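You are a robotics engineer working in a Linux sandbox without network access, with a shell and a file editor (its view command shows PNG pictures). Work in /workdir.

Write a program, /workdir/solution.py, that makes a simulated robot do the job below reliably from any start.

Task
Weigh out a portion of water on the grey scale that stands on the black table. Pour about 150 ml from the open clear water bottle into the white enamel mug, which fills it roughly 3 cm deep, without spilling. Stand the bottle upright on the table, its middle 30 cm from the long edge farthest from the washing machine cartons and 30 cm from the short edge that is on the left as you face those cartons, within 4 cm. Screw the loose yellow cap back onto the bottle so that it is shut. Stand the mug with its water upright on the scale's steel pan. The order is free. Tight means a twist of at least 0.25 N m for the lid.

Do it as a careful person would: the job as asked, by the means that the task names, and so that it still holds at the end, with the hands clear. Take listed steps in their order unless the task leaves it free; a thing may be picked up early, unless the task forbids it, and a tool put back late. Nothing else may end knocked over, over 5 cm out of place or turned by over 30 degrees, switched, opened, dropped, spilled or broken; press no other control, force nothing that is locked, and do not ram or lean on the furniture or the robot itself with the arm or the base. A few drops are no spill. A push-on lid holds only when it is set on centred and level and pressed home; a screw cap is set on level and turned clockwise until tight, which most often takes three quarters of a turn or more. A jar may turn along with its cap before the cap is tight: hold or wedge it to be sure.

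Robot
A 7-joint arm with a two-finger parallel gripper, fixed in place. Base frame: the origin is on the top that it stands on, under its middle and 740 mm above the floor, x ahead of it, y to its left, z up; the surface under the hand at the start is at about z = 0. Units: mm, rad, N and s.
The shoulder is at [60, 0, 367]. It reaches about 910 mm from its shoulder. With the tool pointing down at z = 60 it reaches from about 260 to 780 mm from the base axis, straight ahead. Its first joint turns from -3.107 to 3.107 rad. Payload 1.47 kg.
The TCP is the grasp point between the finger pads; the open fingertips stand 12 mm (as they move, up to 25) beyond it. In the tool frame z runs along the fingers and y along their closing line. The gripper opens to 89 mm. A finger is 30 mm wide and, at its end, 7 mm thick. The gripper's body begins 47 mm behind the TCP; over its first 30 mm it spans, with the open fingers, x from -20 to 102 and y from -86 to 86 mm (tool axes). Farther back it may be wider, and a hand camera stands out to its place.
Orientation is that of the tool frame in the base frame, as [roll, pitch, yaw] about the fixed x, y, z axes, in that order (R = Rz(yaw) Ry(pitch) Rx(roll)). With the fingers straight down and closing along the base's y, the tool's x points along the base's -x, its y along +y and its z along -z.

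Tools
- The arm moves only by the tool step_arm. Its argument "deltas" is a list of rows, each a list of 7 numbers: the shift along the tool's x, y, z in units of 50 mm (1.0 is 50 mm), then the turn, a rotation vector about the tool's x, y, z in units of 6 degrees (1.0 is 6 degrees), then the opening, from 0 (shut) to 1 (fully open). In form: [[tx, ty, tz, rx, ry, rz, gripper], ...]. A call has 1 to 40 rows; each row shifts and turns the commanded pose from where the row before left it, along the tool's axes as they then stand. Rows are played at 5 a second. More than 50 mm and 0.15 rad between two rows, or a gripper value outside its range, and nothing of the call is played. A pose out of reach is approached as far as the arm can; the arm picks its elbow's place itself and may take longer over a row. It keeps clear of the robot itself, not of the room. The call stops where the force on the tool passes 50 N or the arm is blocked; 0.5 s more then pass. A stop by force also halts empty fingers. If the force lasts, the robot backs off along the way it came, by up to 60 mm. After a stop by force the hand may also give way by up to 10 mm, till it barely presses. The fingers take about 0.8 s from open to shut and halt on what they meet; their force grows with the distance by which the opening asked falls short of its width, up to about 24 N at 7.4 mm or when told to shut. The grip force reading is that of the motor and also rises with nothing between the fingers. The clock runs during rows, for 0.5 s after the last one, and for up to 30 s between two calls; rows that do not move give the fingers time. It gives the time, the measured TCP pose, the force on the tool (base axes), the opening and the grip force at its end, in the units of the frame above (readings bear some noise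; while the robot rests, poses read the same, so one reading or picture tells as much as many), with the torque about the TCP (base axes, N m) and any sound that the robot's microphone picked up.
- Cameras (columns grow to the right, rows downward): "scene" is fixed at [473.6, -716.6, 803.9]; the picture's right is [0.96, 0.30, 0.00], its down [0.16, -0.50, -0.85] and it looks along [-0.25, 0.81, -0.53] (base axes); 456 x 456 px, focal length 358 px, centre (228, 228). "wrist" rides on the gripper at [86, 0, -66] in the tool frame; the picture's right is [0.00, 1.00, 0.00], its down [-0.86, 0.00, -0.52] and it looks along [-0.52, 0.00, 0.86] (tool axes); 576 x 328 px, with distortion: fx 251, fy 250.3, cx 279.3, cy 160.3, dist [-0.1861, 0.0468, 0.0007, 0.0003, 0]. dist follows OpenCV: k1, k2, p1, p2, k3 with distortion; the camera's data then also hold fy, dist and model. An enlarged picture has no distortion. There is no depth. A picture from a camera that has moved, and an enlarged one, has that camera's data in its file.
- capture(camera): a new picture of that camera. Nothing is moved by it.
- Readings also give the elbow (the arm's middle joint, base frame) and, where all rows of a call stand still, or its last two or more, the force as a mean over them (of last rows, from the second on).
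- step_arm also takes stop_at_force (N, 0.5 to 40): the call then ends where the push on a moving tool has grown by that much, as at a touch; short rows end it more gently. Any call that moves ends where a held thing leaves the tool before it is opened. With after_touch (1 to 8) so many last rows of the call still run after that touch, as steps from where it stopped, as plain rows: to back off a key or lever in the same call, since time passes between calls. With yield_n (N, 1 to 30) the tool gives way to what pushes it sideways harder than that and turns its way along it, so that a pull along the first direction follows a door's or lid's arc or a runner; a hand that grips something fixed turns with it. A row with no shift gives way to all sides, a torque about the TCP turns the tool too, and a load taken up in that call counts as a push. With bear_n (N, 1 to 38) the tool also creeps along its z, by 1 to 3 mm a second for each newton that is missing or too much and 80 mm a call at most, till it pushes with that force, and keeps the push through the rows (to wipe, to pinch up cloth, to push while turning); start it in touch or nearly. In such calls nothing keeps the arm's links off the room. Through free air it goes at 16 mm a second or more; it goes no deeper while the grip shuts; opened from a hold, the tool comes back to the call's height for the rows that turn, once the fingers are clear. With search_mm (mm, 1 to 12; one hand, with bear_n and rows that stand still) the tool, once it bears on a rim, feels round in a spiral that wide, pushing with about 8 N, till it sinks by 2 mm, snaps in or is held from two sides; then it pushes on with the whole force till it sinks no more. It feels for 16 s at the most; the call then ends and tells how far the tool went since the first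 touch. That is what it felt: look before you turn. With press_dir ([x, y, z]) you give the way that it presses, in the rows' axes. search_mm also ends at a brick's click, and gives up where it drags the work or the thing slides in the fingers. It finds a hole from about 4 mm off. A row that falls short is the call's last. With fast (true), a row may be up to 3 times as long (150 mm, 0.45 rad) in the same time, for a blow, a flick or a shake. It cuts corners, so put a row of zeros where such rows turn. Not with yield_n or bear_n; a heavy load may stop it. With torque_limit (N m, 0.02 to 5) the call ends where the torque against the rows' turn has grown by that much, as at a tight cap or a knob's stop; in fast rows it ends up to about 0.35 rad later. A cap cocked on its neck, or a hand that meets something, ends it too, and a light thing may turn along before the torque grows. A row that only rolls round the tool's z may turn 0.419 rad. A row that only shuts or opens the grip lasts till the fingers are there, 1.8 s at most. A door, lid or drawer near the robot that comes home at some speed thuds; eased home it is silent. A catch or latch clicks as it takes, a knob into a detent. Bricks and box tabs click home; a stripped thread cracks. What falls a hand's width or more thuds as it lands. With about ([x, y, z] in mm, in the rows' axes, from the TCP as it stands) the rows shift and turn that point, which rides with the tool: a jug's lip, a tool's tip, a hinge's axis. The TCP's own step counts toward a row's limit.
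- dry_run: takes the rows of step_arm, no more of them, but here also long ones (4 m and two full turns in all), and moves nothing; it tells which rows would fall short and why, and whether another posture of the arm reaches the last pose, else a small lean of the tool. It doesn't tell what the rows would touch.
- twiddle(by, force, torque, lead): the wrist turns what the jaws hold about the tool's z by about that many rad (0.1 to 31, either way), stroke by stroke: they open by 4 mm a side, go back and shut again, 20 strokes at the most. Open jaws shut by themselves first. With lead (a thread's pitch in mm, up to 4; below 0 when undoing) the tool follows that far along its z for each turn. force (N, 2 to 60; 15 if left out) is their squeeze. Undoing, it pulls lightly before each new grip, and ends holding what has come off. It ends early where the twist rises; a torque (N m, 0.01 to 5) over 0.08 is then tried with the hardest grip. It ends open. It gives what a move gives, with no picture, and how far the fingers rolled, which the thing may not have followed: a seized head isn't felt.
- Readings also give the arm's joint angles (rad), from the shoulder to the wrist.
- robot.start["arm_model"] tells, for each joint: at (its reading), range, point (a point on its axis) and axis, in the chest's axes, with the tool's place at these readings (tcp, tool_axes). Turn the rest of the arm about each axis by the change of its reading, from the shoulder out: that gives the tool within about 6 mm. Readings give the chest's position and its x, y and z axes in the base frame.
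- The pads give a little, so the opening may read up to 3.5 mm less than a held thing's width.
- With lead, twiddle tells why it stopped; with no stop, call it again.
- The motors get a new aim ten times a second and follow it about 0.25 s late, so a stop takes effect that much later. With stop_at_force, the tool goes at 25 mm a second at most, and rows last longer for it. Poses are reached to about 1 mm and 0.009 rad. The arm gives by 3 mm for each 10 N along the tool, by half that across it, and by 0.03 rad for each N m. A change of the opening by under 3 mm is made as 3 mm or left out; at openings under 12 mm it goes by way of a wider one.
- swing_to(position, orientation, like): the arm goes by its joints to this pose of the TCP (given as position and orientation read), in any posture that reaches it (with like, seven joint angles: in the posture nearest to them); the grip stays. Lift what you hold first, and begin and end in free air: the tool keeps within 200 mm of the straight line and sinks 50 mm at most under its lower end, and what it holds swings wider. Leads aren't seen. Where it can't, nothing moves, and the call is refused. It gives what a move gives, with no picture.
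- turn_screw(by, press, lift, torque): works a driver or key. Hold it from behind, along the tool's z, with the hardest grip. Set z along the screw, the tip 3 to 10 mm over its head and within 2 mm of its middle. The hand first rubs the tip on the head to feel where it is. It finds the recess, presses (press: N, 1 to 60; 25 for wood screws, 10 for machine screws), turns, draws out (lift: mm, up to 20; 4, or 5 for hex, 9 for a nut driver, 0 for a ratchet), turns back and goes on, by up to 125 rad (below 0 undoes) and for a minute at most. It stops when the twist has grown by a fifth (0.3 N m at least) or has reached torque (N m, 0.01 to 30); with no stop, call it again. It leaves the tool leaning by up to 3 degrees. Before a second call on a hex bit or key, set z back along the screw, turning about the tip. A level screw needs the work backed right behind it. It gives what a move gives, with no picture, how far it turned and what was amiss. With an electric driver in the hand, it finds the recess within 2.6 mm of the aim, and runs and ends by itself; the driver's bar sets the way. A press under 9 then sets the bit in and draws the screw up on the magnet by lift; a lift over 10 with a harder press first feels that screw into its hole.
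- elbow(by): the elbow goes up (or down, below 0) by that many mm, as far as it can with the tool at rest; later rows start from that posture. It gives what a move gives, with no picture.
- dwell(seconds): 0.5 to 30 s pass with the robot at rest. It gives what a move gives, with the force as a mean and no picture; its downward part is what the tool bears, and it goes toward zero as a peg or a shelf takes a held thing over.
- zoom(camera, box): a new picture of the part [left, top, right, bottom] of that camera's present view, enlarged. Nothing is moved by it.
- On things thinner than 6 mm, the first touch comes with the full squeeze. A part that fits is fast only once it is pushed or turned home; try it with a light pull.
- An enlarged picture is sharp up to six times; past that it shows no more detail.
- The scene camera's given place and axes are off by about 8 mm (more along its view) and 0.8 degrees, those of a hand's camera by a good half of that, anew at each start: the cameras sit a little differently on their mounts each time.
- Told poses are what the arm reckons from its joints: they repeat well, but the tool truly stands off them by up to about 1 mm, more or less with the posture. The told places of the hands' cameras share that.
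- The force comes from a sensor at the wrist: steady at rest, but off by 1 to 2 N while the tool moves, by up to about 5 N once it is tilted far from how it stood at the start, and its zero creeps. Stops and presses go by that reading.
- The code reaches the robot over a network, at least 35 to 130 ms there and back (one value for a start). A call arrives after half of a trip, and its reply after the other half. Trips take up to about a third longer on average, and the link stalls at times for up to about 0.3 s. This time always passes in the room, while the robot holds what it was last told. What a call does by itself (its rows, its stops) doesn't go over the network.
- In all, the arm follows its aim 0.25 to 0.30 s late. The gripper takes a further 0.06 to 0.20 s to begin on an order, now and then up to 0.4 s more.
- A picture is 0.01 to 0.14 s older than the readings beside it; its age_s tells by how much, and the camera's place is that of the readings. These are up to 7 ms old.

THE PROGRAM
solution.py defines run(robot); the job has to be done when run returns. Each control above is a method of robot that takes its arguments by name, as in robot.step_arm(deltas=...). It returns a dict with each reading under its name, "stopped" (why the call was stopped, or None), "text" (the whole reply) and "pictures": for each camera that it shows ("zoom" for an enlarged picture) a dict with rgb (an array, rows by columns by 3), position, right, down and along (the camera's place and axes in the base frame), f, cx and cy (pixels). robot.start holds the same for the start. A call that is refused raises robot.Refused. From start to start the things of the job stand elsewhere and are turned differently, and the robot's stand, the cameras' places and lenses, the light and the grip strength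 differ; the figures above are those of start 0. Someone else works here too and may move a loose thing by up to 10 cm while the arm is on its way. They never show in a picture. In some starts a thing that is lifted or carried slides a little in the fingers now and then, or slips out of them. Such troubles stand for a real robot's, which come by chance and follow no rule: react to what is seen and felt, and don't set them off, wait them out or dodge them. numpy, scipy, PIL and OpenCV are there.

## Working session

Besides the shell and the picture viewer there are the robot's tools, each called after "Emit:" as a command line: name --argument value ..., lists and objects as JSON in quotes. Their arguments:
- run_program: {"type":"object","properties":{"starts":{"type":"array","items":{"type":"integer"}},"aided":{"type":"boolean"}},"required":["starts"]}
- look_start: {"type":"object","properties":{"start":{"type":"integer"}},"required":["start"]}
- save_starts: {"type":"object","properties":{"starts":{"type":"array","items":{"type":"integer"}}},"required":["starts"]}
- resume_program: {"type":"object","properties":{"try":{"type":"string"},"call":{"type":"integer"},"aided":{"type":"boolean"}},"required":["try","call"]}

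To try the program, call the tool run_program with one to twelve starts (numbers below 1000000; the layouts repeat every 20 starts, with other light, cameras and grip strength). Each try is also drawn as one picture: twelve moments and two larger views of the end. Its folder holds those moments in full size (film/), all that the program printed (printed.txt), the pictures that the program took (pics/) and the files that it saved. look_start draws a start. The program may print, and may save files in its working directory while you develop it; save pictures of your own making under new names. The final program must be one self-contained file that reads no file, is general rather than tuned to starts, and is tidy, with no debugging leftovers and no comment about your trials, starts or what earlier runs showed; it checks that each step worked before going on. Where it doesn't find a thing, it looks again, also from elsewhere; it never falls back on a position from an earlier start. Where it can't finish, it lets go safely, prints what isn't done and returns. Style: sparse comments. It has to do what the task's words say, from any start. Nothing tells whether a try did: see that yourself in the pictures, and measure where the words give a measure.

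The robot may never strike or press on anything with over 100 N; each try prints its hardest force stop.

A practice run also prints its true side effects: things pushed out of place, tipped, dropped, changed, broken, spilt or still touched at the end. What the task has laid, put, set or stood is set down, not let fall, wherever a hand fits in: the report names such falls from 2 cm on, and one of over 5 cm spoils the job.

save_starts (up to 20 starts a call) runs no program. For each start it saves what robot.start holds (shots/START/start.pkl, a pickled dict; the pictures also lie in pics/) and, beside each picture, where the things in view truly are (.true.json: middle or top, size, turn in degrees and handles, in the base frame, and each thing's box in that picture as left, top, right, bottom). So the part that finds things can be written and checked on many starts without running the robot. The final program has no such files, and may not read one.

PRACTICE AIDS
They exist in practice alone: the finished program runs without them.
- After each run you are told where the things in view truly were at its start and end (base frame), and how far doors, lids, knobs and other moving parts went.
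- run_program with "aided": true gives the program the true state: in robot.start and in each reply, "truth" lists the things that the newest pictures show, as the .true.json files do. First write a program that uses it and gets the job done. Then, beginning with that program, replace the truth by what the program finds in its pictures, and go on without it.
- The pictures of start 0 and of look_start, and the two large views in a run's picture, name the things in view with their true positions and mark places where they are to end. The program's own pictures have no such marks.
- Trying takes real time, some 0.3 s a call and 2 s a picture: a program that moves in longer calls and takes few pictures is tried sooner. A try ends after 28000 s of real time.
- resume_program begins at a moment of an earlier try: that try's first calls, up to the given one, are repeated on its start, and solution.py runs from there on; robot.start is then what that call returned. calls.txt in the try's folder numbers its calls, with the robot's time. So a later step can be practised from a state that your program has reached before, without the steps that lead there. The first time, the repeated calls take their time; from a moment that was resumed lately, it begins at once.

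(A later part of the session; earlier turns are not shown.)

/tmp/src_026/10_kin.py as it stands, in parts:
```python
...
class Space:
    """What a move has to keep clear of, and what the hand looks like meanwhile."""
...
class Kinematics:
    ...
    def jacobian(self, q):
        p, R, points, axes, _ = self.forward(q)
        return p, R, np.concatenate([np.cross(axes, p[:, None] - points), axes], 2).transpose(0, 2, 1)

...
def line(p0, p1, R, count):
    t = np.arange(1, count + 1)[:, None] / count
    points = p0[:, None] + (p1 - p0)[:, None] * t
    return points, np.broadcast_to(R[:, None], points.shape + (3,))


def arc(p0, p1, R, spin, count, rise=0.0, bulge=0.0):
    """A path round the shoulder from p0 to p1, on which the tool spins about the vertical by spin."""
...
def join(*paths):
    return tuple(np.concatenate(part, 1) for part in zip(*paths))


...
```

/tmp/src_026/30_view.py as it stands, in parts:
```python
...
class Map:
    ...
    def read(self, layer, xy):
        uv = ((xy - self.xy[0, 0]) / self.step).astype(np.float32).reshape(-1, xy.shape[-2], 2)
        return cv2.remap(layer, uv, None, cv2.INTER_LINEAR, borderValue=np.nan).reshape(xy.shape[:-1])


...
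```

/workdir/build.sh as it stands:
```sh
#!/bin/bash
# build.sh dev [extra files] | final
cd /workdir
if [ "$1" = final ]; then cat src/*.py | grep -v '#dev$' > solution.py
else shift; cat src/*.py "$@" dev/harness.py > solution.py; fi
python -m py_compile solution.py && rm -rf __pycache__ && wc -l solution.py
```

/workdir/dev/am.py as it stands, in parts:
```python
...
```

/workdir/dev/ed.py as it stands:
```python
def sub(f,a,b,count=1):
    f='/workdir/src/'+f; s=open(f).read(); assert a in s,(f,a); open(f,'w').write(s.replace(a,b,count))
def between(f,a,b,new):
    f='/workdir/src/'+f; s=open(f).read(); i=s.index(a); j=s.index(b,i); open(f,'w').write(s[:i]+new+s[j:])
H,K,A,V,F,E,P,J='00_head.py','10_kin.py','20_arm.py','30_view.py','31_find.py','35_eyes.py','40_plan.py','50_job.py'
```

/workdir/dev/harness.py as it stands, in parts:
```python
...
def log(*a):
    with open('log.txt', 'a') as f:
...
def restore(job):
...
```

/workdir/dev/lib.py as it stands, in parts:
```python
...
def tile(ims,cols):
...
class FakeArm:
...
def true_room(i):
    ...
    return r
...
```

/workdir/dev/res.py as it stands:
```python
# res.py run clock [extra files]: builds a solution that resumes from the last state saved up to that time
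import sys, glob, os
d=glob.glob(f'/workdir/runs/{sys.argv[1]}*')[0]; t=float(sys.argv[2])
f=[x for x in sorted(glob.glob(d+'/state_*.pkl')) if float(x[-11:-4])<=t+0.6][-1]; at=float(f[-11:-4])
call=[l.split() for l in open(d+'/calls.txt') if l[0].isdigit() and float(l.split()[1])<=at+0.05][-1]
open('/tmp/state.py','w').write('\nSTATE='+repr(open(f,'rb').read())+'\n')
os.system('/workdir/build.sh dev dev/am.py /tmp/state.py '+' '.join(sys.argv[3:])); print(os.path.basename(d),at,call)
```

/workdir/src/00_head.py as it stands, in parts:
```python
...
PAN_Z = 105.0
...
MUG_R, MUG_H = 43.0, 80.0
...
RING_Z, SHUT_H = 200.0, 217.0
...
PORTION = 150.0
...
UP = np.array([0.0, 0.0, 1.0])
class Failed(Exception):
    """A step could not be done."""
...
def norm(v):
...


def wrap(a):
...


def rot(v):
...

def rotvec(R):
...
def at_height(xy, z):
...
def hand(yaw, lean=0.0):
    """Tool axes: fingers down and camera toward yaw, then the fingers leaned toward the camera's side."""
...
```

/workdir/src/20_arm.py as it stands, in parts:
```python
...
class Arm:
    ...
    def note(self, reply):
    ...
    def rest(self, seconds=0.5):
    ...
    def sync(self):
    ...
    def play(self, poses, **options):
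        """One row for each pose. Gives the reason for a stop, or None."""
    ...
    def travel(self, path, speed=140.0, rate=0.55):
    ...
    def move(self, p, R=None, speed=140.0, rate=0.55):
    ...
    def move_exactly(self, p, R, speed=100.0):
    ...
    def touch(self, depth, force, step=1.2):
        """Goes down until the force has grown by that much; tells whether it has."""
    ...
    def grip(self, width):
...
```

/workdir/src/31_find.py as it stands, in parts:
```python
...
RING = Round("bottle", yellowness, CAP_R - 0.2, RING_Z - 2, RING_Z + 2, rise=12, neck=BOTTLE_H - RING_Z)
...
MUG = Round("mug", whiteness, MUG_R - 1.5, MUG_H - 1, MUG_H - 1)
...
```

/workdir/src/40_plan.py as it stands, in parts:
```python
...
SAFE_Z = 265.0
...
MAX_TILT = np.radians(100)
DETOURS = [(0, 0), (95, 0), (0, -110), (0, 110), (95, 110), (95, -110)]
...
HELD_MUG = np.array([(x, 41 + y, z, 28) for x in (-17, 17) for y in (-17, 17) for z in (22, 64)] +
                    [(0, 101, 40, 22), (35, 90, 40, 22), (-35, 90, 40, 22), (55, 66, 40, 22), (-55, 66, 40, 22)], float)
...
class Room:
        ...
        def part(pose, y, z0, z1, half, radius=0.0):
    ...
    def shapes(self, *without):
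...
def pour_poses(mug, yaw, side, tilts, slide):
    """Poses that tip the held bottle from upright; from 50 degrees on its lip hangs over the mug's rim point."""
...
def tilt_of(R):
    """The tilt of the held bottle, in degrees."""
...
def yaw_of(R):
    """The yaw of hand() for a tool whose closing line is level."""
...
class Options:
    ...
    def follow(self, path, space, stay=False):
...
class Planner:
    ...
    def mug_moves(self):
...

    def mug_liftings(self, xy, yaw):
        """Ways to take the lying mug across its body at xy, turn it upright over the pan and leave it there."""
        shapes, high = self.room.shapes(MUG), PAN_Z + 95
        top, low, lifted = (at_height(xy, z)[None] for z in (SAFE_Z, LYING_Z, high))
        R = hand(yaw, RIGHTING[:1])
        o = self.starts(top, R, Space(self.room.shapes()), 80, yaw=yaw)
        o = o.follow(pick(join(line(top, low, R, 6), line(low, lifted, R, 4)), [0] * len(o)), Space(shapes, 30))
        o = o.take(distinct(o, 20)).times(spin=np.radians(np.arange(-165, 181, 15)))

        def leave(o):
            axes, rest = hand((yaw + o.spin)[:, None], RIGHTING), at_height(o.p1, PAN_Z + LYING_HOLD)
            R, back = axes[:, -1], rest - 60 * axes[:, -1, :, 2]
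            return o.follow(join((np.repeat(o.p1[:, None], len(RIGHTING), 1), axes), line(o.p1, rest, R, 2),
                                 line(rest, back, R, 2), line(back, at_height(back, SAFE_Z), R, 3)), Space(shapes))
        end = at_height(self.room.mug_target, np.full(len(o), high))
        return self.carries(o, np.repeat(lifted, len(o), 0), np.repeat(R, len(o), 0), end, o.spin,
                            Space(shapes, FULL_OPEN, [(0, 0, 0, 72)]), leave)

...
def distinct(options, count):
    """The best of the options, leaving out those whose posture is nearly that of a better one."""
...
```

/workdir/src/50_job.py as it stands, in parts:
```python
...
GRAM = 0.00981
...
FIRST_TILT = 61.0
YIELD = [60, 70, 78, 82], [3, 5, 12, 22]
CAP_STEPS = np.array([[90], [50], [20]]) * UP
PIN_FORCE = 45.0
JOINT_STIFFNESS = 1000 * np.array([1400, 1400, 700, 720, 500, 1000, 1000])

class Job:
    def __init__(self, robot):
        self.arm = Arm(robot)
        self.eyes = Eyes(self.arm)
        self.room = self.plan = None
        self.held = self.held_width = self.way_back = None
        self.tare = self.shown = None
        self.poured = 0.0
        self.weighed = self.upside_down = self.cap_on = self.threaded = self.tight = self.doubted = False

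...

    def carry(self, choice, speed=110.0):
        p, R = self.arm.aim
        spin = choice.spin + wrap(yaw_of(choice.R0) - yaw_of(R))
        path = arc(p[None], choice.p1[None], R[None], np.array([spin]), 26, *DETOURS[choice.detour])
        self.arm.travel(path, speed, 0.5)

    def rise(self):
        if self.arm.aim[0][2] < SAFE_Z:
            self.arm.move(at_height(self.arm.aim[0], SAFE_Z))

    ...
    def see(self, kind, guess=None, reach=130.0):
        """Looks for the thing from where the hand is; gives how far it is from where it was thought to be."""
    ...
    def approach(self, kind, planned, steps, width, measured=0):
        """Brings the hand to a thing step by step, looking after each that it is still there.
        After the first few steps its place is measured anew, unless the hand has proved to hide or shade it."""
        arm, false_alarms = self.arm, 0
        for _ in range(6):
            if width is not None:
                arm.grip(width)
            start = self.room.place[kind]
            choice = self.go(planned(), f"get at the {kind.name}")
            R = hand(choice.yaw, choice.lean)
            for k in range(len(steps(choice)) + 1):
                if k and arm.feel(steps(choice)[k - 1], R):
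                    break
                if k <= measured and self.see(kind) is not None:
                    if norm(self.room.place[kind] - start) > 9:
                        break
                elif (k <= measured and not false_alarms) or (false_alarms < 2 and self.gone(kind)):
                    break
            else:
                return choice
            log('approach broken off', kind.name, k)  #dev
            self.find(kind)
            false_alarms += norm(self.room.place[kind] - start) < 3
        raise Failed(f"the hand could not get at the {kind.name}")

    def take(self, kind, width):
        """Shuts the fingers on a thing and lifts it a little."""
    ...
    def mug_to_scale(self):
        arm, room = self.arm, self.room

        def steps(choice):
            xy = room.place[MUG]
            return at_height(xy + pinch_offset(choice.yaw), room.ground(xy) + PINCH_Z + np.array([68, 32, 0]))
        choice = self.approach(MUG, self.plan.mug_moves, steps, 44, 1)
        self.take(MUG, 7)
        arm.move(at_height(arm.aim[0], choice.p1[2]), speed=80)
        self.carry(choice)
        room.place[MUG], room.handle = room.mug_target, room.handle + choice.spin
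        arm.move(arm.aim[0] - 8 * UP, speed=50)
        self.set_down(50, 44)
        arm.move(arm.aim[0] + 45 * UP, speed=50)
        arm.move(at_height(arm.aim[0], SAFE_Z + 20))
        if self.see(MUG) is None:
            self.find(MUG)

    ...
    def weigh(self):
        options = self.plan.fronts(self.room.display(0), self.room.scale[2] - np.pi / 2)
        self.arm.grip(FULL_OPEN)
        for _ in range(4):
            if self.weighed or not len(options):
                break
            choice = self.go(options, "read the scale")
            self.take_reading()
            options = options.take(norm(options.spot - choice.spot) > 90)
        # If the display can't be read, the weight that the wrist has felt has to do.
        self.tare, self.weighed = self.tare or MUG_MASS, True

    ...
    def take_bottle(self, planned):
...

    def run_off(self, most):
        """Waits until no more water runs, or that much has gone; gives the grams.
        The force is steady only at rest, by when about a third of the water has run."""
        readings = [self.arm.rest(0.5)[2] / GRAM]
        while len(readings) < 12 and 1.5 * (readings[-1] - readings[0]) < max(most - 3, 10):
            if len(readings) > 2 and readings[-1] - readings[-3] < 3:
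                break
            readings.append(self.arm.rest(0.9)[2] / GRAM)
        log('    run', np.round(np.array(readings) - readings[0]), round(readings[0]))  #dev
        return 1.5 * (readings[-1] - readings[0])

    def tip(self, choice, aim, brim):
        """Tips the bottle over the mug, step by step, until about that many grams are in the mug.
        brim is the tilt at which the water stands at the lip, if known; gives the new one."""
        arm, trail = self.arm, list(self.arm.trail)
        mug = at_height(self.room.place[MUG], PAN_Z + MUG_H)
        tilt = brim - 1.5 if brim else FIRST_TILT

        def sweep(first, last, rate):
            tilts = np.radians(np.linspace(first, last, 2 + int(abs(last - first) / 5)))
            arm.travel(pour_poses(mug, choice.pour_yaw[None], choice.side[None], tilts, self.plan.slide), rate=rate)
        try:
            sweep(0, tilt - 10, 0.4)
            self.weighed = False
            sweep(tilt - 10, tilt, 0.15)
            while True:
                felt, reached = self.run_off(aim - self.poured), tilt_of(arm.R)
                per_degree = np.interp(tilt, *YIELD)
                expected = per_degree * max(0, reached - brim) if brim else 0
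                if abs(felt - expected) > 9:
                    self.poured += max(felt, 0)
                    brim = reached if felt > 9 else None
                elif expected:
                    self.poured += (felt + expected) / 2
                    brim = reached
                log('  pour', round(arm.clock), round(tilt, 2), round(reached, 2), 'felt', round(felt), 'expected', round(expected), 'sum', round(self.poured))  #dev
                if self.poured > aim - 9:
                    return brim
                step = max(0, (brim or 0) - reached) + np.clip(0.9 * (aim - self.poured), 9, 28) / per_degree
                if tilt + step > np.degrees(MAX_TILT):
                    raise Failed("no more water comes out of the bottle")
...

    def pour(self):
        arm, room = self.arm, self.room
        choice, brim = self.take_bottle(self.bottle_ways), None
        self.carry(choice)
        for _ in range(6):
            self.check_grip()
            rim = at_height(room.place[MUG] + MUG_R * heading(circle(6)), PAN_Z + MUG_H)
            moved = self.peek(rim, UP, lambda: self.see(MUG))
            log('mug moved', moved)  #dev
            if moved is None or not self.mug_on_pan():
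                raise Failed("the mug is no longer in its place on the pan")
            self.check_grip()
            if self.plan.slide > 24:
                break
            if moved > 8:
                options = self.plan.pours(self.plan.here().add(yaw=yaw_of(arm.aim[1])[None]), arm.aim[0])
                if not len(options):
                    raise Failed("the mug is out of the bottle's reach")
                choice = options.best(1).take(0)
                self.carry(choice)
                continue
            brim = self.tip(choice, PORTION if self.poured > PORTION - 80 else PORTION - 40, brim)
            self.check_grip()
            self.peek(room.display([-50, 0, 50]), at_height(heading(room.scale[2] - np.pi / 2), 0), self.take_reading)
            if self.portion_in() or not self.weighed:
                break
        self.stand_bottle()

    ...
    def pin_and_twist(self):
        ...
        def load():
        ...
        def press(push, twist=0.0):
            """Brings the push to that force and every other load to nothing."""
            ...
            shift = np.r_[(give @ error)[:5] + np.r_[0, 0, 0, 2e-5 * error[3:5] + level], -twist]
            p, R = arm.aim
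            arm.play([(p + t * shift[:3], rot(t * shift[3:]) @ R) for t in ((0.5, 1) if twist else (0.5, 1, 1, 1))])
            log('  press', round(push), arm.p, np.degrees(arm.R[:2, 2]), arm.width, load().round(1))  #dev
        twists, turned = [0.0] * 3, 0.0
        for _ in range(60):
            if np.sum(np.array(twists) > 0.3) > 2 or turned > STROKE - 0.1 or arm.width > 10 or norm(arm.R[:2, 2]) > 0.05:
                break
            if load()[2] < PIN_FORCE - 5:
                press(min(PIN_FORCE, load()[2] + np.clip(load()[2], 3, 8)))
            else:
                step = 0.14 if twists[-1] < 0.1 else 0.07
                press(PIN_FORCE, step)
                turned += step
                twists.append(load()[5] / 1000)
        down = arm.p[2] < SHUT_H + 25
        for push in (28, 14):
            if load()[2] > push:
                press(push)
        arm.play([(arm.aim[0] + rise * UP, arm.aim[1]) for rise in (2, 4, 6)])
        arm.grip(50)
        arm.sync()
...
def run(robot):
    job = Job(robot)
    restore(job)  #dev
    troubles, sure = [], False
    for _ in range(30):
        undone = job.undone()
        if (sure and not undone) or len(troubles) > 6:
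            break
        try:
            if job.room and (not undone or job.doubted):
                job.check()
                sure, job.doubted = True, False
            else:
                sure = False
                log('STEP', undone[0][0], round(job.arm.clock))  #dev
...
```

```bash
cd /workdir && cat > dev/x7.py <<'EOF'


def run(robot):
    job=Job(robot); restore(job); arm=job.arm
    def trial(tag,twist,rows):
        arm.move_exactly(at_height(job.room.place[RING], SHUT_H + 35), hand(yaw_of(arm.R)))
        arm.grip(0); arm.touch(14,2); arm.move(arm.aim[0]+UP); arm.rest(1)
        zero=np.r_[arm.force,1000*arm.torque]; J=arm.kin.jacobian(arm.q[None])[2][0]
        give=J/JOINT_STIFFNESS@J.T+np.diag([0.15,0.15,0.31,3e-5,3e-5,0])
        out=[]
        for push in (3,6,12,20,28,35,38,40,42,44,46,47.5,47.5):
            error=(np.r_[arm.force,1000*arm.torque]-zero-[0,0,push,0,0,0])*[0.7,0.7,1,0.7,0.7,0]
            level=0.4*np.cross(arm.R[:,2],-UP)[:2]
            shift=np.r_[(give@error)[:5]+np.r_[0,0,0,2e-5*error[3:5]+level],-twist*(push>36)]
            p,R=arm.aim; p1=p+shift[:3]; R1=rot(shift[3:])@R; pm=arm.p; Rm=arm.R
            s=arm.play([(p+t*shift[:3],rot(t*shift[3:])@R) for t in rows])
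            if push>30: out.append('%.1f/%.1f/%.1f%s'%(arm.force[2]-zero[2],norm(p1-pm),np.degrees(norm(rotvec(R1@Rm.T))),'B' if s else ''))
            if s: break
        log('TRIAL',tag,arm.q,round(give[2,2],2),out)
        arm.move(at_height(arm.p,SHUT_H+35),speed=20); arm.sync()
    trial('4rows',0,(0.5,1,1,1)); trial('2rows',0,(0.5,1)); trial('twist 1row',0.07,(1,)); trial('twist 4rows',0.07,(.5,1,1,1))
    arm.note(robot.elbow(by=-120)); arm.sync(); trial('elbow low',0.07,(0.5,1))
EOF
python dev/res.py 045_start72 469.3 dev/x7.py
```

```text
2149 solution.py
045_start72 469.3 ['340', '469.3', 's', 'capture']
```

Emit:
resume_program --try "045_start72" --call 339

```text
start 72: the program ran to its end; ended at 616 s after 120 calls; force stops 0; side effects: none; picture: runs/046_start72/film.png
truly, at the start (base frame, mm): water bottle middle [731.0, 155.0, 107.0], turned -85.0 degrees; enamel mug middle [408.0, 275.0, 40.0], turned -11.0 degrees; packing table top [250.0, 295.0, 0.0], turned -180.0 degrees; shop scale pan top [250.0, 599.0, 98.0], turned 0.0 degrees; lid middle [490.0, 120.0, 7.0], turned -180.0 degrees
truly, at the end (base frame, mm): water bottle middle [554.0, 402.0, 107.0], turned -87.0 degrees; enamel mug middle [258.0, 586.0, 138.0], turned 62.0 degrees; packing table top [250.0, 295.0, 0.0], turned -180.0 degrees; shop scale pan top [250.0, 599.0, 98.0], turned 0.0 degrees; lid middle [554.0, 402.0, 211.0], turned -17.0 degrees; shop scale tare button middle [310.0, 434.0, 65.0], slid to -0.0 (shut 0.0, open 2.0); shop scale middle [250.0, 584.0, 204.0], turned 0.0 degrees
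truly, parts that move: shop scale tare button slides from 0 (shut) to 2 (open) mm: -0 at the start, -0 to -0 on the way, -0 at the end
```

```bash
cd /workdir; grep -hE "^(TRIAL|Trace|[A-Za-z]*Error)" runs/046*/log.txt | sed 's/  */ /g'
```

```text
TRIAL 4rows [ 0.64 0.65 0.07 1.38 -0.04 1.11 -0.86] 0.85 ['34.8/31.1/2.5', '37.8/34.4/2.5', '40.4/36.2/3.0', '41.1/37.8/3.0', '2.9/40.1/3.0B']
TRIAL 2rows [ 0.63 0.65 0.08 1.39 -0.05 1.11 -0.85] 0.84 ['35.4/30.9/2.5', '36.8/33.4/3.2', '40.9/36.0/3.2', '41.7/37.1/2.9', '44.4/39.2/3.2', '2.8/41.0/3.2B']
TRIAL twist 1row [ 0.65 0.65 0.04 1.38 -0.02 1.12 -0.6 ] 0.84 ['34.9/31.7/2.5', '39.0/34.4/4.8', '39.4/35.7/4.8', '41.4/37.8/5.0', '3.2/40.0/5.1B']
TRIAL twist 4rows [ 0.68 0.65 0.01 1.38 0. 1.12 -0.33] 0.84 ['34.9/30.8/2.7', '37.3/33.7/4.7', '40.6/36.1/5.1', '41.5/37.5/5.2', '3.1/39.5/5.4B']
TRIAL elbow low [-0.07 1.24 1.49 1.31 -1.23 1.57 0.7 ] 0.74 ['34.0/25.7/1.7', '38.0/28.6/4.5', '38.9/30.1/4.6', '42.2/32.1/4.9', '44.5/33.5/4.8', '45.4/34.6/4.9', '46.7/35.8/4.7', '48.5/36.3/4.7']
```

```bash
cd /workdir && cat > dev/t23.py <<'EOF'
import glob,re,numpy as np
rows=[]
for d in sorted(glob.glob('/workdir/runs/0*_start*')):
    if d.split('/')[-1][:3] not in ('030','034','043','044','045') or d.endswith('043_start46'): continue
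    ph=[];cur=[];grips=0;tare=140;run=None
    for l in open(d+'/log.txt'):
        if l.startswith('gripped bottle'): grips+=1
        if l.startswith('    run'): run=len(l[l.index('[')+1:l.index(']')].split())
        if l.startswith('  pour'):
            w=l.split(); cur.append((float(w[3]),float(w[5]),run,float(w[-1])))
        if l.startswith('poured') and 'None' not in l.split()[3] and cur:
            ph.append((max(c[0] for c in cur),cur[-1][2],int(l.split()[3])-140,grips,cur[-1][3],cur[-1][0]-cur[-2][0] if len(cur)>1 else 0)); cur=[]
    for a,b in zip(ph,ph[1:]):
        rows.append((d[-12:],b[0]-a[0],b[2]-a[2],a[1],b[1],b[3]-a[3],b[4]-a[2],a[5],b[5],a[0],a[2]))
A=np.array([r[1:] for r in rows]); k=A[:,0]@A[:,1]/(A[:,0]@A[:,0]); res=A[:,1]-k*A[:,0]
print(len(A),'g/deg',k.round(1),'geom sd',res.std().round(1),np.sort(res).round().astype(int)); e=A[:,1]-A[:,5]; print('blend',e.mean().round(1),e.std().round(1),np.sort(e).astype(int))
X=np.c_[A[:,0],np.ones(len(A)),1/A[:,2],1/A[:,3],A[:,6],A[:,7]]; c=np.linalg.lstsq(X,A[:,1],rcond=None)[0]; print(c.round(1),(A[:,1]-X@c).std().round(1))
print('regrip',res[A[:,4]>0].round()); print([(r[0],round(r[1],1),r[2],r[3],r[4]) for r,x in zip(rows,res) if abs(x)>9])
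EOF
python dev/t23.py
```

```text
55 g/deg 20.9 geom sd 4.8 [-11 -10  -8  -7  -5  -5  -5  -4  -4  -3  -3  -3  -3  -3  -2  -2  -2  -2
  -2  -2  -2  -1  -1  -1  -1  -1   0   0   0   0   1   1   1   1   1   3
   3   3   3   4   4   4   5   5   5   5   6   6   6   6   6   8   8   8
  13]
blend -4.3 8.5 [-28 -19 -17 -17 -14 -13 -13 -12 -12 -12 -11 -10 -10  -8  -8  -8  -8  -7
  -7  -7  -6  -6  -6  -6  -5  -5  -5  -5  -5  -4  -4  -3  -3  -3  -2  -2
  -2  -2  -1  -1   0   0   0   0   1   3   3   3   3   4   5   6  10  12
  29]
[ 19.8   3.8  11.8 -13.9  -1.    0.4] 4.2
regrip [ -3. -10.  -1.   5.  -2.  -2.   6.]
[('/034_start15', 2.0, 30, 7, 2), ('/034_start18', 1.4, 20, 9, 3), ('/044_start52', 0.8, 30, 4, 4)]
```

```bash
cd /workdir && cat > /tmp/e.py <<'EOF'
exec(open('/workdir/dev/ed.py').read())
between(J,'    def run_off(self, most):','    def pour(self):','''    def run_off(self, most):
        """Waits until no more water runs, or that much has gone; gives the grams.
        The force is steady only at rest, by when about a third of the water has run."""
        readings = [self.arm.rest(0.5)[2] / GRAM]
        while len(readings) < 9 and 1.5 * (readings[-1] - readings[0]) < most:
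            if len(readings) > 3 and readings[-1] - readings[-3] < 3:
                break
            readings.append(self.arm.rest(0.9)[2] / GRAM)
        log('    run', np.round(np.array(readings) - readings[0]), round(readings[0]))  #dev
        return 1.5 * (readings[-1] - readings[0])

    def tip(self, choice, aim):
        """Tips the bottle over the mug, step by step, until about that many grams are in the mug.
        At first the wrist feels how much runs. Once the scale has shown water, the bottle is known to be
        brimful at its steepest tilt so far, and the further tilt measures the rest."""
        arm, trail = self.arm, list(self.arm.trail)
        mug = at_height(self.room.place[MUG], PAN_Z + MUG_H)
        gauged = self.steepest and self.poured > 20
        tilt, brim = (self.steepest - 1.5, self.steepest) if gauged else (FIRST_TILT, None)

        def sweep(first, last, rate):
            tilts = np.radians(np.linspace(first, last, 2 + int(abs(last - first) / 5)))
            arm.travel(pour_poses(mug, choice.pour_yaw[None], choice.side[None], tilts, self.plan.slide), rate=rate)
        try:
            sweep(0, tilt - 10, 0.4)
            self.weighed = False
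            sweep(tilt - 10, tilt, 0.15)
            while True:
                felt, reached = self.run_off(aim - self.poured + 20), tilt_of(arm.R)
                per_degree = np.interp(tilt, *YIELD)
                expected = per_degree * max(0, reached - brim) if brim else 0
                self.steepest = max(self.steepest, reached)
                if gauged:
                    self.poured, brim = self.poured + max(expected, felt - 18), self.steepest
                elif abs(felt - expected) > 9:
                    self.poured, brim = self.poured + max(felt, 0), reached if felt > 9 else None
                elif expected:
                    self.poured, brim = self.poured + (felt + expected) / 2, reached
                log('  pour', round(arm.clock), round(tilt, 2), round(reached, 2), 'felt', round(felt), 'expected', round(expected), 'sum', round(self.poured))  #dev
                if self.poured > aim - 6:
                    return
                step = max(0, (brim or 0) - reached) + np.clip(aim - self.poured - 1, 7, 28) / per_degree
                if tilt + step > np.degrees(MAX_TILT):
                    raise Failed("no more water comes out of the bottle")
                sweep(tilt, tilt + step, 0.15)
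                tilt += step
        finally:
            sweep(tilt_of(arm.aim[1]), 0, 0.4)
            arm.trail = trail

''')
sub(J,'choice, brim = self.take_bottle(self.bottle_ways), None','choice = self.take_bottle(self.bottle_ways)')
sub(J,'brim = self.tip(choice, PORTION if self.poured > PORTION - 80 else PORTION - 40, brim)','self.tip(choice, PORTION if self.poured > PORTION - 85 else PORTION - 48)')
sub(J,'        self.poured = 0.0\n','        self.poured = self.steepest = 0.0\n')
sub(J,'[3, 5, 12, 22]','[3, 5, 12, 21]')
sub(J,'PIN_FORCE = 45.0\n','''# How hard to pin the bottle, and how far the arm's aim may lead it before it counts as blocked.
PIN_FORCE, MOST_LAG = 45.0, 37.5
''')
sub(J,'''            if load()[2] < PIN_FORCE - 5:
                press(min(PIN_FORCE, load()[2] + np.clip(load()[2], 3, 8)))
            else:
                step = 0.14 if twists[-1] < 0.1 else 0.07
                press(PIN_FORCE, step)
''','''            pin = min(PIN_FORCE, load()[2] + (MOST_LAG - norm(arm.aim[0] - arm.p)) / give[2, 2])
            if load()[2] < pin - 5:
                press(min(pin, load()[2] + np.clip(load()[2], 3, 8)))
            else:
                step = 0.14 if twists[-1] < 0.1 else 0.07
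                press(pin, step)
''')
sub(J,'''        for _ in range(6):
            if self.see(RING, reach=20) is None:''','''        for _ in range(4):
            if self.see(RING, reach=20) is None:''')
sub(J,'if (sure and not undone) or len(troubles) > 6:','if (sure and not undone) or len(troubles) > 6 or len(troubles) > len(set(troubles)) + 2:')
EOF
python /tmp/e.py; grep -h "^LOST" runs/03[123]_*/log.txt | sed -e 's/  */ /g' | cut -c1-150; grep -H "^TROUBLE" runs/0{29,30,34}_*/log.txt | sed -e 's/  */ /g' | cut -c6-170
```

```text
LOST cap stopped in row 8: the held thing left the tool; the commande [488.2 119.9 188.3] ([489.0, 119.0, 7.0], 0, 177.0) 131
LOST mug the mug is not between the fingers [328.5 38. 82.9] ([398.0, 90.0, 40.0], 0, 74.0) 27
LOST mug stopped in row 5: the held thing left the tool; the commande [ 550.9 -146.5 149.3] ([526.0, -154.0, 40.0], 0, -164.0) 30
LOST cap stopped in row 18: the held thing left the tool; the command [240.4 -55.8 54.5] ([240.0, -56.0, 7.0], 0, -53.0) 134
LOST mug the mug is not between the fingers [427. 207.7 81.7] ([348.0, 265.0, 40.0], 0, 112.0) 20
LOST cap stopped in row 10: the held thing left t [489.9 68.6 153. ] ([489.0, 68.0, 7.0], 0, 174.0) 230
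LOST mug the mug is not between the fingers [602.7 -17.1 81.8] ([676.0, 68.0, 40.0], 0, 44.0) 22
LOST bottle stopped in row 8: the held thing left th [193.6 239.2 216. ] ([191.0, 239.0, 110.0], 1, -133.0) 79
LOST cap the held thing left the tool; the comman [491.4 70.5 264.8] ([513.0, -135.0, 7.0], 0, -174.0) 223
LOST cap late 16 [658.8 148.7 294.6] ([568.0, 156.0, 7.0], 180, 62.0) 218
LOST mug stopped in row 6: the held thing left th [328.8 37.6 164.8] ([324.0, 64.0, 40.0], 0, 67.0) 33
LOST mug the mug is not between the fingers [345.2 18.8 82. ] ([258.0, 84.0, 40.0], 0, 66.0) 241
LOST mug the mug is not between the fingers [176.5 419.4 187.2] ([124.0, 505.0, 145.0], 0, 63.0) 257
029_start1/log.txt:TROUBLE the bottle is no longer under the hand 450 [502.2 401.7 251. ] 50.4
030_start10/log.txt:TROUBLE stopped in row 3: the held thing left the tool; the commanded pose is now the measured one 514 [547.5 394. 248.8] 14.0
030_start9/log.txt:TROUBLE stopped in row 8: the held thing left the tool; the commanded pose is now the measured one 170 [512.5 57.1 185.4] 0.0
030_start9/log.txt:TROUBLE the mug was not found 386 [ -24.9 -215.3 344.7] 44.4
030_start9/log.txt:TROUBLE the mug was not found 584 [ -38. -265.5 345.1] 44.4
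030_start9/log.txt:TROUBLE the mug was not found 781 [291.9 19.3 344.6] 44.4
030_start9/log.txt:TROUBLE the mug was not found 974 [-122. -120.4 345.6] 44.4
030_start9/log.txt:TROUBLE the mug was not found 1189 [-121.3 -120.1 344.9] 44.4
030_start9/log.txt:TROUBLE the mug was not found 1398 [-121.7 -311.1 344.8] 44.4
034_start15/log.txt:TROUBLE the mug is not in the hand 165 [504.5 -3.8 96.3] 7.9
```

```bash
cd /workdir && cat > /tmp/e.py <<'EOF'
exec(open('/workdir/dev/ed.py').read())
between(J,'    def carry(self','    def rise','''    def way_of(self, choice, p):
        R = self.arm.aim[1]
        spin = choice.spin + wrap(yaw_of(choice.R0) - yaw_of(R))
        return arc(p[None], choice.p1[None], R[None], np.array([spin]), 26, *DETOURS[choice.detour])

    def carry(self, choice, speed=110.0):
        self.arm.travel(self.way_of(choice, self.arm.aim[0]), speed, 0.5)

''')
sub(J,'''        arm.move(at_height(arm.aim[0], choice.p1[2]), speed=80)
        self.carry(choice)
        room.place[MUG], room.handle''','''        way = self.way_of(choice, at_height(arm.aim[0], choice.p1[2]))
        for leg in self.plan.kept_low(way, arm.aim[0][2] + 16, Space(room.shapes(MUG), 8, HELD_MUG)):
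            arm.travel(leg, 100, 0.5)
        room.place[MUG], room.handle''')
sub(P,'''    def mug_liftings(''','''    def kept_low(self, way, z, space):
        """The legs of a way from the hand's present pose, kept down at that height for as long as there is room."""
        (p, R), (points, axes) = self.arm.aim, (part[0] for part in way)
        points, axes = np.vstack([at_height(p, points[0, 2]), points]), np.vstack([[R], axes])
        low, ways = at_height(points, z)[None], []
        for k in range(1, len(points) - 1):
            ways.append([(low[:, :k], axes[None, :k]), line(low[:, k - 1], points[None, k - 1], axes[None, k - 1], 5),
                         (points[None, k:], axes[None, k:])])
        paths = tuple(np.concatenate(part) for part in zip(*(join(*legs) for legs in ways)))
        margin = self.kin.follow(np.tile(self.arm.q, (len(ways), 1)), paths, space)[1]
        log('low', margin.round())  #dev
        return ways[np.flatnonzero(margin >= min(margin[0], 18))[-1] if margin[0] > 0 else 0]

    def mug_liftings(''')
EOF
python /tmp/e.py; cat > dev/t24.py <<'EOF'
exec(open('/workdir/dev/lib.py').read())
for i in range(20):
    arm=FakeArm(i); room=true_room(i); pl=Planner(arm,room); o=pl.mug_moves()
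    c=o.take(distinct(o,1)[0]); R=hand(c.yaw); p=at_height(c.wall,94)
    q,_=arm.kin.follow(c.first[None],line(at_height(c.wall,SAFE_Z)[None],p[None],R[None],8),Space([],8)); arm.q=q[0]; arm.aim=p,R
    way=arc(at_height(p,c.p1[2])[None],c.p1[None],R[None],np.array([c.spin]),26,*DETOURS[c.detour])
    L=[]; log=lambda *a: L.append(a[1])
    legs=pl.kept_low(way,110,Space(room.shapes(MUG),8,HELD_MUG))
    ln=[norm(np.diff(l[0][0],axis=0)).sum() for l in legs]
    print(i,c.detour,round(c.margin),L[0][0],L[0][legs[0][0].shape[1]-1],np.round(ln),end=' | ' if i%2==0 else '\n')
EOF
python dev/t24.py
```

```text
0 0 24 24.0 24.0 [ 38.  92. 329.] | 1 0 24 24.0 20.0 [ 37.  92. 337.]
2 0 21 24.0 24.0 [ 21.  92. 225.] | 3 0 24 24.0 21.0 [ 98.  92. 316.]
4 0 24 24.0 24.0 [ 78.  92. 380.] | 5 0 24 24.0 24.0 [ 50.  92. 326.]
6 1 18 8.0 8.0 [  0. 118. 404.] | 7 1 8 8.0 8.0 [  0. 118. 534.]
8 0 24 0.0 0.0 [  0.  92. 233.] | 9 0 24 2.0 2.0 [  0.  92. 260.]
10 0 24 24.0 23.0 [ 13.  92. 360.] | 11 5 4 -1.0 -1.0 [  0. 118. 524.]
12 0 24 24.0 20.0 [ 20.  92. 262.] | 13 0 22 24.0 24.0 [ 13.  92. 279.]
14 0 22 2.0 2.0 [172.  92. 272.] | 15 0 23 24.0 22.0 [ 76.  92. 211.]
16 0 24 5.0 5.0 [  0.  92. 272.] | 17 0 24 24.0 24.0 [ 73.  92. 270.]
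18 0 24 24.0 20.0 [ 86.  92. 206.] | 19 0 22 22.0 22.0 [ 30.  92. 235.]
```

```bash
cd /workdir && cat > /tmp/e.py <<'EOF'
exec(open('/workdir/dev/ed.py').read())
between(J,'    def way_of(self','    def rise','''    def carry(self, choice, speed=110.0):
        p, R = self.arm.aim
        spin = choice.spin + wrap(yaw_of(choice.R0) - yaw_of(R))
        path = arc(p[None], choice.p1[None], R[None], np.array([spin]), 26, *DETOURS[choice.detour])
        self.arm.travel(path, speed, 0.5)

''')
between(J,'        way = self.way_of(choice','        room.place[MUG], room.handle','''        arm.move(at_height(arm.aim[0], choice.p1[2]), speed=80)
        self.carry(choice)
''')
between(P,'    def kept_low','    def mug_liftings','')
EOF
python /tmp/e.py; ./build.sh dev; grep -E "^(tap|cap offset|stroke)" runs/045_start57/log.txt | sed 's/  */ /g' | tr '\n' ';'; grep -E "^  mount" runs/045_start57/log.txt | tail -12 | head -7 | sed 's/  */ /g'
```

```text
2129 solution.py
cap offset [-11.22 -0. 29.06] [201.8 23.5 30.2] 0.6108652381980153;tap [-0.4 -0. 0.6];tap [ 0.6 -0.2 0.8];tap [0.5 1.2 0.7];tap [-1.1 -1.4 0.7];tap [-0.8 1. 0.9];tap [-0. -0.8 0.9];tap [ 1.2 -0. 0.8];tap [-1.3 0.5 0.8];tap [ 1.2 -1.1 0.7];tap [-1.6 -1.1 0.6];tap [ 0.7 -1.3 0.7];tap [1.2 0.7 0.7];tap [-0.3 2.1 0.5];tap [-1. 0.1 0.6];tap [ 0.5 -2.1 0.6];tap [0.1 0.5 0.5];tap [ 1.4 -0.2 -5.8];stroke [ 350.1 -210. 228.2] [0.12 0.14 0.03] [ 0.8 -0.7 4. ] 31.3; mount [1.07 1.09 4.84] [ 0.66 0.4 -0.38] 0.0001 miss [-0.41 -0.13] [381.72 248.37]
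 mount [1.08 0.97 5.02] [ 0.64 0.4 -0.38] 0.0001 miss [ 0.21 -0.13] [381.71 248.36]
 mount [-0.29 1.35 4.36] [ 0.69 0.55 -0.15] 0.0004 miss [ 0.39 -0.47] [ 194.65 -294.74]
 mount [-0.29 1.35 4.36] [ 0.69 0.55 -0.15] 0.0004 miss [-0. -0.] [ 351.84 -207.24]
 mount [-0.24 1.33 4.26] [ 0.68 0.55 -0.15] 0.0004 miss [-0.39 0.09] [196.11 28.95]
 mount [-0.13 1.17 4.59] [ 0.66 0.54 -0.2 ] 0.0003 miss [ 0.2 -0.88] [196.23 28.73]
 mount [-0.31 1.25 4.41] [ 0.66 0.56 -0.16] 0.0004 miss [-0.35 0.37] [ 351.58 -206.92]
```

Emit:
run_program --starts '[72,65,74,75,76,77,78,79,80,90]'

```text
start 72: the program ran to its end; ended at 496 s after 388 calls; force stops 0; side effects: none; picture: runs/047_start72/film.png
truly, at the start (base frame, mm): water bottle middle [731.0, 155.0, 107.0], turned -85.0 degrees; enamel mug middle [408.0, 275.0, 40.0], turned -11.0 degrees; packing table top [250.0, 295.0, 0.0], turned -180.0 degrees; shop scale pan top [250.0, 599.0, 98.0], turned 0.0 degrees; lid middle [490.0, 120.0, 7.0], turned -180.0 degrees
truly, at the end (base frame, mm): water bottle middle [549.0, 400.0, 107.0], turned -74.0 degrees; enamel mug middle [256.0, 587.0, 138.0], turned 66.0 degrees; packing table top [250.0, 295.0, 0.0], turned -180.0 degrees; shop scale pan top [250.0, 599.0, 98.0], turned 0.0 degrees; shop scale middle [250.0, 584.0, 204.0], turned 0.0 degrees; shop scale tare button middle [310.0, 434.0, 65.0], slid to -0.0 (shut 0.0, open 2.0); lid middle [549.0, 400.0, 210.0], turned 7.0 degrees
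truly, parts that move: shop scale tare button slides from 0 (shut) to 2 (open) mm: -0 at the start, -0 to -0 on the way, -0 at the end; orange gun brake knob turns from 0 (shut) to 180 (open) degrees: 0 at the start, 0 to 0 on the way, 0 at the end

start 65: the program ran to its end; ended at 698 s after 496 calls; force stops 0; side effects: none; picture: runs/047_start65/film.png
truly, at the start (base frame, mm): water bottle middle [383.0, 57.0, 107.0], turned -128.0 degrees; enamel mug middle [497.0, -164.0, 40.0], turned -162.0 degrees; shop scale pan top [230.0, -406.0, 105.0], turned 135.0 degrees
truly, at the end (base frame, mm): water bottle middle [3.0, -207.0, 107.0], turned -178.0 degrees; enamel mug middle [248.0, -405.0, 145.0], turned -70.0 degrees; shop scale pan top [230.0, -406.0, 105.0], turned 135.0 degrees; shop scale middle [244.0, -392.0, 210.0], turned 135.0 degrees; shop scale tare button middle [303.0, -248.0, 64.0], slid to -0.0 (shut 0.0, open 2.0); lid middle [3.0, -207.0, 210.0], turned -75.0 degrees
truly, parts that move: shop scale tare button slides from 0 (shut) to 2 (open) mm: -0 at the start, -0 to -0 on the way, -0 at the end; orange gun hub spring slides from 0 (shut) to 4 (open) mm: -0 at the start, -0 to -0 on the way, -0 at the end; orange gun brake knob turns from 0 (shut) to 180 (open) degrees: 0 at the start, 0 to 0 on the way, 0 at the end; orange gun hub turns from 0 (shut) to 360 (open) degrees: -0 at the start, -0 to -0 on the way, -0 at the end; orange gun tape guide turns from 0 (shut) to 38 (open) degrees: -0.2 at the start, -0.2 to -0.2 on the way, -0.2 at the end

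start 74: the program ran to its end; ended at 518 s after 394 calls; force stops 0; side effects: none; picture: runs/047_start74/film.png
truly, at the start (base frame, mm): water bottle middle [701.0, 99.0, 107.0], turned -38.0 degrees; enamel mug middle [585.0, 117.0, 40.0], turned 76.0 degrees; packing table top [250.0, 245.0, 0.0], turned 180.0 degrees; shop scale pan top [250.0, 415.0, 105.0], turned 0.0 degrees; lid middle [490.0, 70.0, 7.0], turned 180.0 degrees
truly, at the end (base frame, mm): water bottle middle [555.0, 349.0, 107.0], turned -30.0 degrees; enamel mug middle [256.0, 409.0, 145.0], turned 76.0 degrees; shop scale pan top [250.0, 415.0, 105.0], turned 0.0 degrees; shop scale middle [250.0, 395.0, 210.0], turned 0.0 degrees; shop scale tare button middle [310.0, 251.0, 64.0], slid to -0.0 (shut 0.0, open 2.0); lid middle [555.0, 349.0, 210.0], turned -58.0 degrees
truly, parts that move: shop scale tare button slides from 0 (shut) to 2 (open) mm: -0 at the start, -0 to -0 on the way, -0 at the end

start 75: the program ran to its end; ended at 568 s after 414 calls; force stops 0; side effects: none; picture: runs/047_start75/film.png
truly, at the start (base frame, mm): water bottle middle [556.0, 236.0, 107.0], turned 74.0 degrees; enamel mug middle [642.0, 25.0, 40.0], turned 46.0 degrees; shop scale pan top [384.0, -252.0, 105.0], turned 135.0 degrees; lid middle [452.0, 156.0, 7.0], turned -45.0 degrees
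truly, at the end (base frame, mm): water bottle middle [216.0, 6.0, 107.0], turned -24.0 degrees; enamel mug middle [406.0, -244.0, 145.0], turned -42.0 degrees; shop scale pan top [384.0, -252.0, 105.0], turned 135.0 degrees; shop scale middle [398.0, -238.0, 210.0], turned 135.0 degrees; shop scale tare button middle [457.0, -94.0, 64.0], slid to -0.0 (shut 0.0, open 2.0)
truly, parts that move: shop scale tare button slides from 0 (shut) to 2 (open) mm: -0 at the start, -0 to -0 on the way, -0 at the end; clear tape end turns from 0 (shut) to 140 (open) degrees: 0 at the start, 0 to 0 on the way, 0 at the end

start 76: the program ran to its end; ended at 552 s after 391 calls; force stops 0; side effects: none; picture: runs/047_start76/film.png
truly, at the start (base frame, mm): water bottle middle [194.0, 240.0, 107.0], turned -129.0 degrees; enamel mug middle [658.0, 2.0, 40.0], turned 167.0 degrees; shop scale pan top [447.0, -189.0, 105.0], turned 135.0 degrees
truly, at the end (base frame, mm): water bottle middle [216.0, 5.0, 107.0], turned -165.0 degrees; enamel mug middle [460.0, -184.0, 145.0], turned -88.0 degrees; shop scale pan top [447.0, -189.0, 105.0], turned 135.0 degrees; shop scale middle [461.0, -175.0, 210.0], turned 135.0 degrees; shop scale tare button middle [520.0, -31.0, 64.0], slid to -0.0 (shut 0.0, open 2.0); lid middle [216.0, 5.0, 210.0], turned 84.0 degrees
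truly, parts that move: shop scale tare button slides from 0 (shut) to 2 (open) mm: -0 at the start, -0 to -0 on the way, -0 at the end; orange gun hub spring slides from 0 (shut) to 4 (open) mm: -0 at the start, -0 to -0 on the way, -0 at the end; eighth clear tape length turns from 0 (shut) to 140 (open) degrees: 0 at the start, 0 to 0 on the way, 0 at the end; seventh clear tape length turns from 0 (shut) to 140 (open) degrees: 0 at the start, 0 to 0 on the way, 0 at the end; sixth clear tape length turns from 0 (shut) to 140 (open) degrees: 0 at the start, 0 to 0 on the way, 0 at the end

start 77: the program ran to its end; ended at 522 s after 396 calls; force stops 0; side effects: none; picture: runs/047_start77/film.png
truly, at the start (base frame, mm): water bottle middle [194.0, -295.0, 107.0], turned -24.0 degrees; enamel mug middle [395.0, 258.0, 40.0], turned 39.0 degrees; packing table top [491.0, 74.0, 0.0], turned 45.0 degrees; shop scale pan top [625.0, -60.0, 105.0], turned -135.0 degrees; shop scale tare button middle [467.0, 14.0, 64.0], slid to -0.0 (shut 0.0, open 2.0); shop scale middle [611.0, -45.0, 210.0], turned -135.0 degrees
truly, at the end (base frame, mm): water bottle middle [340.0, -226.0, 107.0], turned -45.0 degrees; enamel mug middle [622.0, -49.0, 145.0], turned -7.0 degrees; shop scale pan top [625.0, -60.0, 105.0], turned -135.0 degrees; shop scale middle [611.0, -45.0, 210.0], turned -135.0 degrees; shop scale tare button middle [467.0, 14.0, 64.0], slid to -0.0 (shut 0.0, open 2.0); lid middle [340.0, -226.0, 210.0], turned 26.0 degrees
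truly, parts that move: shop scale tare button slides from 0 (shut) to 2 (open) mm: -0 at the start, -0 to -0 on the way, -0 at the end; eighth clear tape length turns from 0 (shut) to 140 (open) degrees: 0 at the start, 0 to 0 on the way, 0 at the end; clear tape end turns from 0 (shut) to 140 (open) degrees: 0 at the start, 0 to 0 on the way, 0 at the end; seventh clear tape length turns from 0 (shut) to 140 (open) degrees: 0 at the start, 0 to 0 on the way, 0 at the end; sixth clear tape length turns from 0 (shut) to 140 (open) degrees: 0 at the start, 0 to 0 on the way, 0 at the end

start 78: the program ran to its end; ended at 589 s after 422 calls; force stops 0; side effects: none; picture: runs/047_start78/film.png
truly, at the start (base frame, mm): water bottle middle [284.0, 62.0, 107.0], turned 48.0 degrees; enamel mug middle [518.0, -143.0, 40.0], turned 50.0 degrees; shop scale pan top [229.0, -407.0, 105.0], turned 135.0 degrees; shop scale tare button middle [302.0, -249.0, 64.0], slid to -0.0 (shut 0.0, open 2.0); shop scale middle [243.0, -393.0, 210.0], turned 135.0 degrees
truly, at the end (base frame, mm): water bottle middle [1.0, -211.0, 107.0], turned -70.0 degrees; enamel mug middle [249.0, -405.0, 145.0], turned -56.0 degrees; shop scale pan top [229.0, -407.0, 105.0], turned 135.0 degrees; shop scale middle [243.0, -393.0, 210.0], turned 135.0 degrees
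truly, parts that move: shop scale tare button slides from 0 (shut) to 2 (open) mm: -0 at the start, -0 to -0 on the way, -0 at the end; clear tape end turns from 0 (shut) to 140 (open) degrees: 0 at the start, 0 to 0 on the way, 0 at the end; eighth clear tape length turns from 0 (shut) to 140 (open) degrees: 0 at the start, 0 to 0 on the way, 0 at the end; orange gun hub spring slides from 0 (shut) to 4 (open) mm: -0 at the start, -0 to -0 on the way, -0 at the end

start 79: the program ran to its end; ended at 485 s after 374 calls; force stops 0; side effects: none; picture: runs/047_start79/film.png
truly, at the start (base frame, mm): water bottle middle [715.0, 109.0, 107.0], turned -86.0 degrees; enamel mug middle [265.0, 196.0, 40.0], turned -21.0 degrees; packing table top [250.0, 245.0, 0.0], turned 180.0 degrees; shop scale pan top [250.0, 546.0, 98.0], turned 0.0 degrees; shop scale tare button middle [310.0, 380.0, 65.0], slid to -0.0 (shut 0.0, open 2.0); shop scale middle [250.0, 530.0, 204.0], turned 0.0 degrees
truly, at the end (base frame, mm): water bottle middle [552.0, 343.0, 107.0], turned -65.0 degrees; enamel mug middle [256.0, 534.0, 138.0], turned 70.0 degrees; packing table top [250.0, 245.0, 0.0], turned 180.0 degrees; shop scale pan top [250.0, 546.0, 98.0], turned 0.0 degrees; shop scale middle [250.0, 530.0, 204.0], turned 0.0 degrees; shop scale tare button middle [310.0, 380.0, 65.0], slid to -0.0 (shut 0.0, open 2.0)
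truly, parts that move: shop scale tare button slides from 0 (shut) to 2 (open) mm: -0 at the start, -0 to -0 on the way, -0 at the end; clear tape end turns from 0 (shut) to 140 (open) degrees: 0 at the start, 0 to 0 on the way, 0 at the end; eighth clear tape length turns from 0 (shut) to 140 (open) degrees: 0 at the start, 0 to 0 on the way, 0 at the end; seventh clear tape length turns from 0 (shut) to 140 (open) degrees: 0 at the start, 0 to 0 on the way, 0 at the end; orange gun brake knob turns from 0 (shut) to 180 (open) degrees: 0 at the start, 0 to 0 on the way, 0 at the end

start 80: the program ran to its end; ended at 1092 s after 876 calls; force stops 0; side effects: none; picture: runs/047_start80/film.png
truly, at the start (base frame, mm): water bottle middle [573.0, 250.0, 107.0], turned -31.0 degrees; enamel mug middle [370.0, 77.0, 40.0], turned 83.0 degrees; shop scale pan top [250.0, 407.0, 105.0], turned 0.0 degrees; lid middle [490.0, 120.0, 7.0], turned 180.0 degrees; shop scale tare button middle [310.0, 243.0, 64.0], slid to -0.0 (shut 0.0, open 2.0)
truly, at the end (base frame, mm): water bottle middle [551.0, 394.0, 107.0], turned -26.0 degrees; enamel mug middle [252.0, 401.0, 145.0], turned 69.0 degrees; lid middle [551.0, 394.0, 210.0], turned -93.0 degrees; shop scale tare button middle [310.0, 243.0, 64.0], slid to -0.0 (shut 0.0, open 2.0); shop scale middle [250.0, 387.0, 210.0], turned 0.0 degrees
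truly, parts that move: shop scale tare button slides from 0 (shut) to 2 (open) mm: -0 at the start, -0 to -0 on the way, -0 at the end
Not done: tightening the cap - because the cap is not tight

start 90: the program ran to its end; ended at 591 s after 458 calls; force stops 0; side effects: none; picture: runs/047_start90/film.png
truly, at the start (base frame, mm): water bottle middle [605.0, 54.0, 107.0], turned 132.0 degrees; enamel mug middle [434.0, 261.0, 40.0], turned 112.0 degrees; packing table top [250.0, 295.0, 0.0], turned 180.0 degrees; shop scale pan top [250.0, 571.0, 105.0], turned 0.0 degrees; lid middle [490.0, 120.0, 7.0], turned 180.0 degrees
truly, at the end (base frame, mm): water bottle middle [552.0, 401.0, 107.0], turned 137.0 degrees; enamel mug middle [250.0, 557.0, 145.0], turned 84.0 degrees; packing table top [250.0, 295.0, 0.0], turned 180.0 degrees; shop scale pan top [250.0, 571.0, 105.0], turned 0.0 degrees; shop scale middle [250.0, 551.0, 210.0], turned 0.0 degrees; shop scale tare button middle [310.0, 407.0, 64.0], slid to -0.0 (shut 0.0, open 2.0); lid middle [552.0, 401.0, 210.0], turned -92.0 degrees
truly, parts that move: shop scale tare button slides from 0 (shut) to 2 (open) mm: -0 at the start, -0 to -0 on the way, -0 at the end
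```

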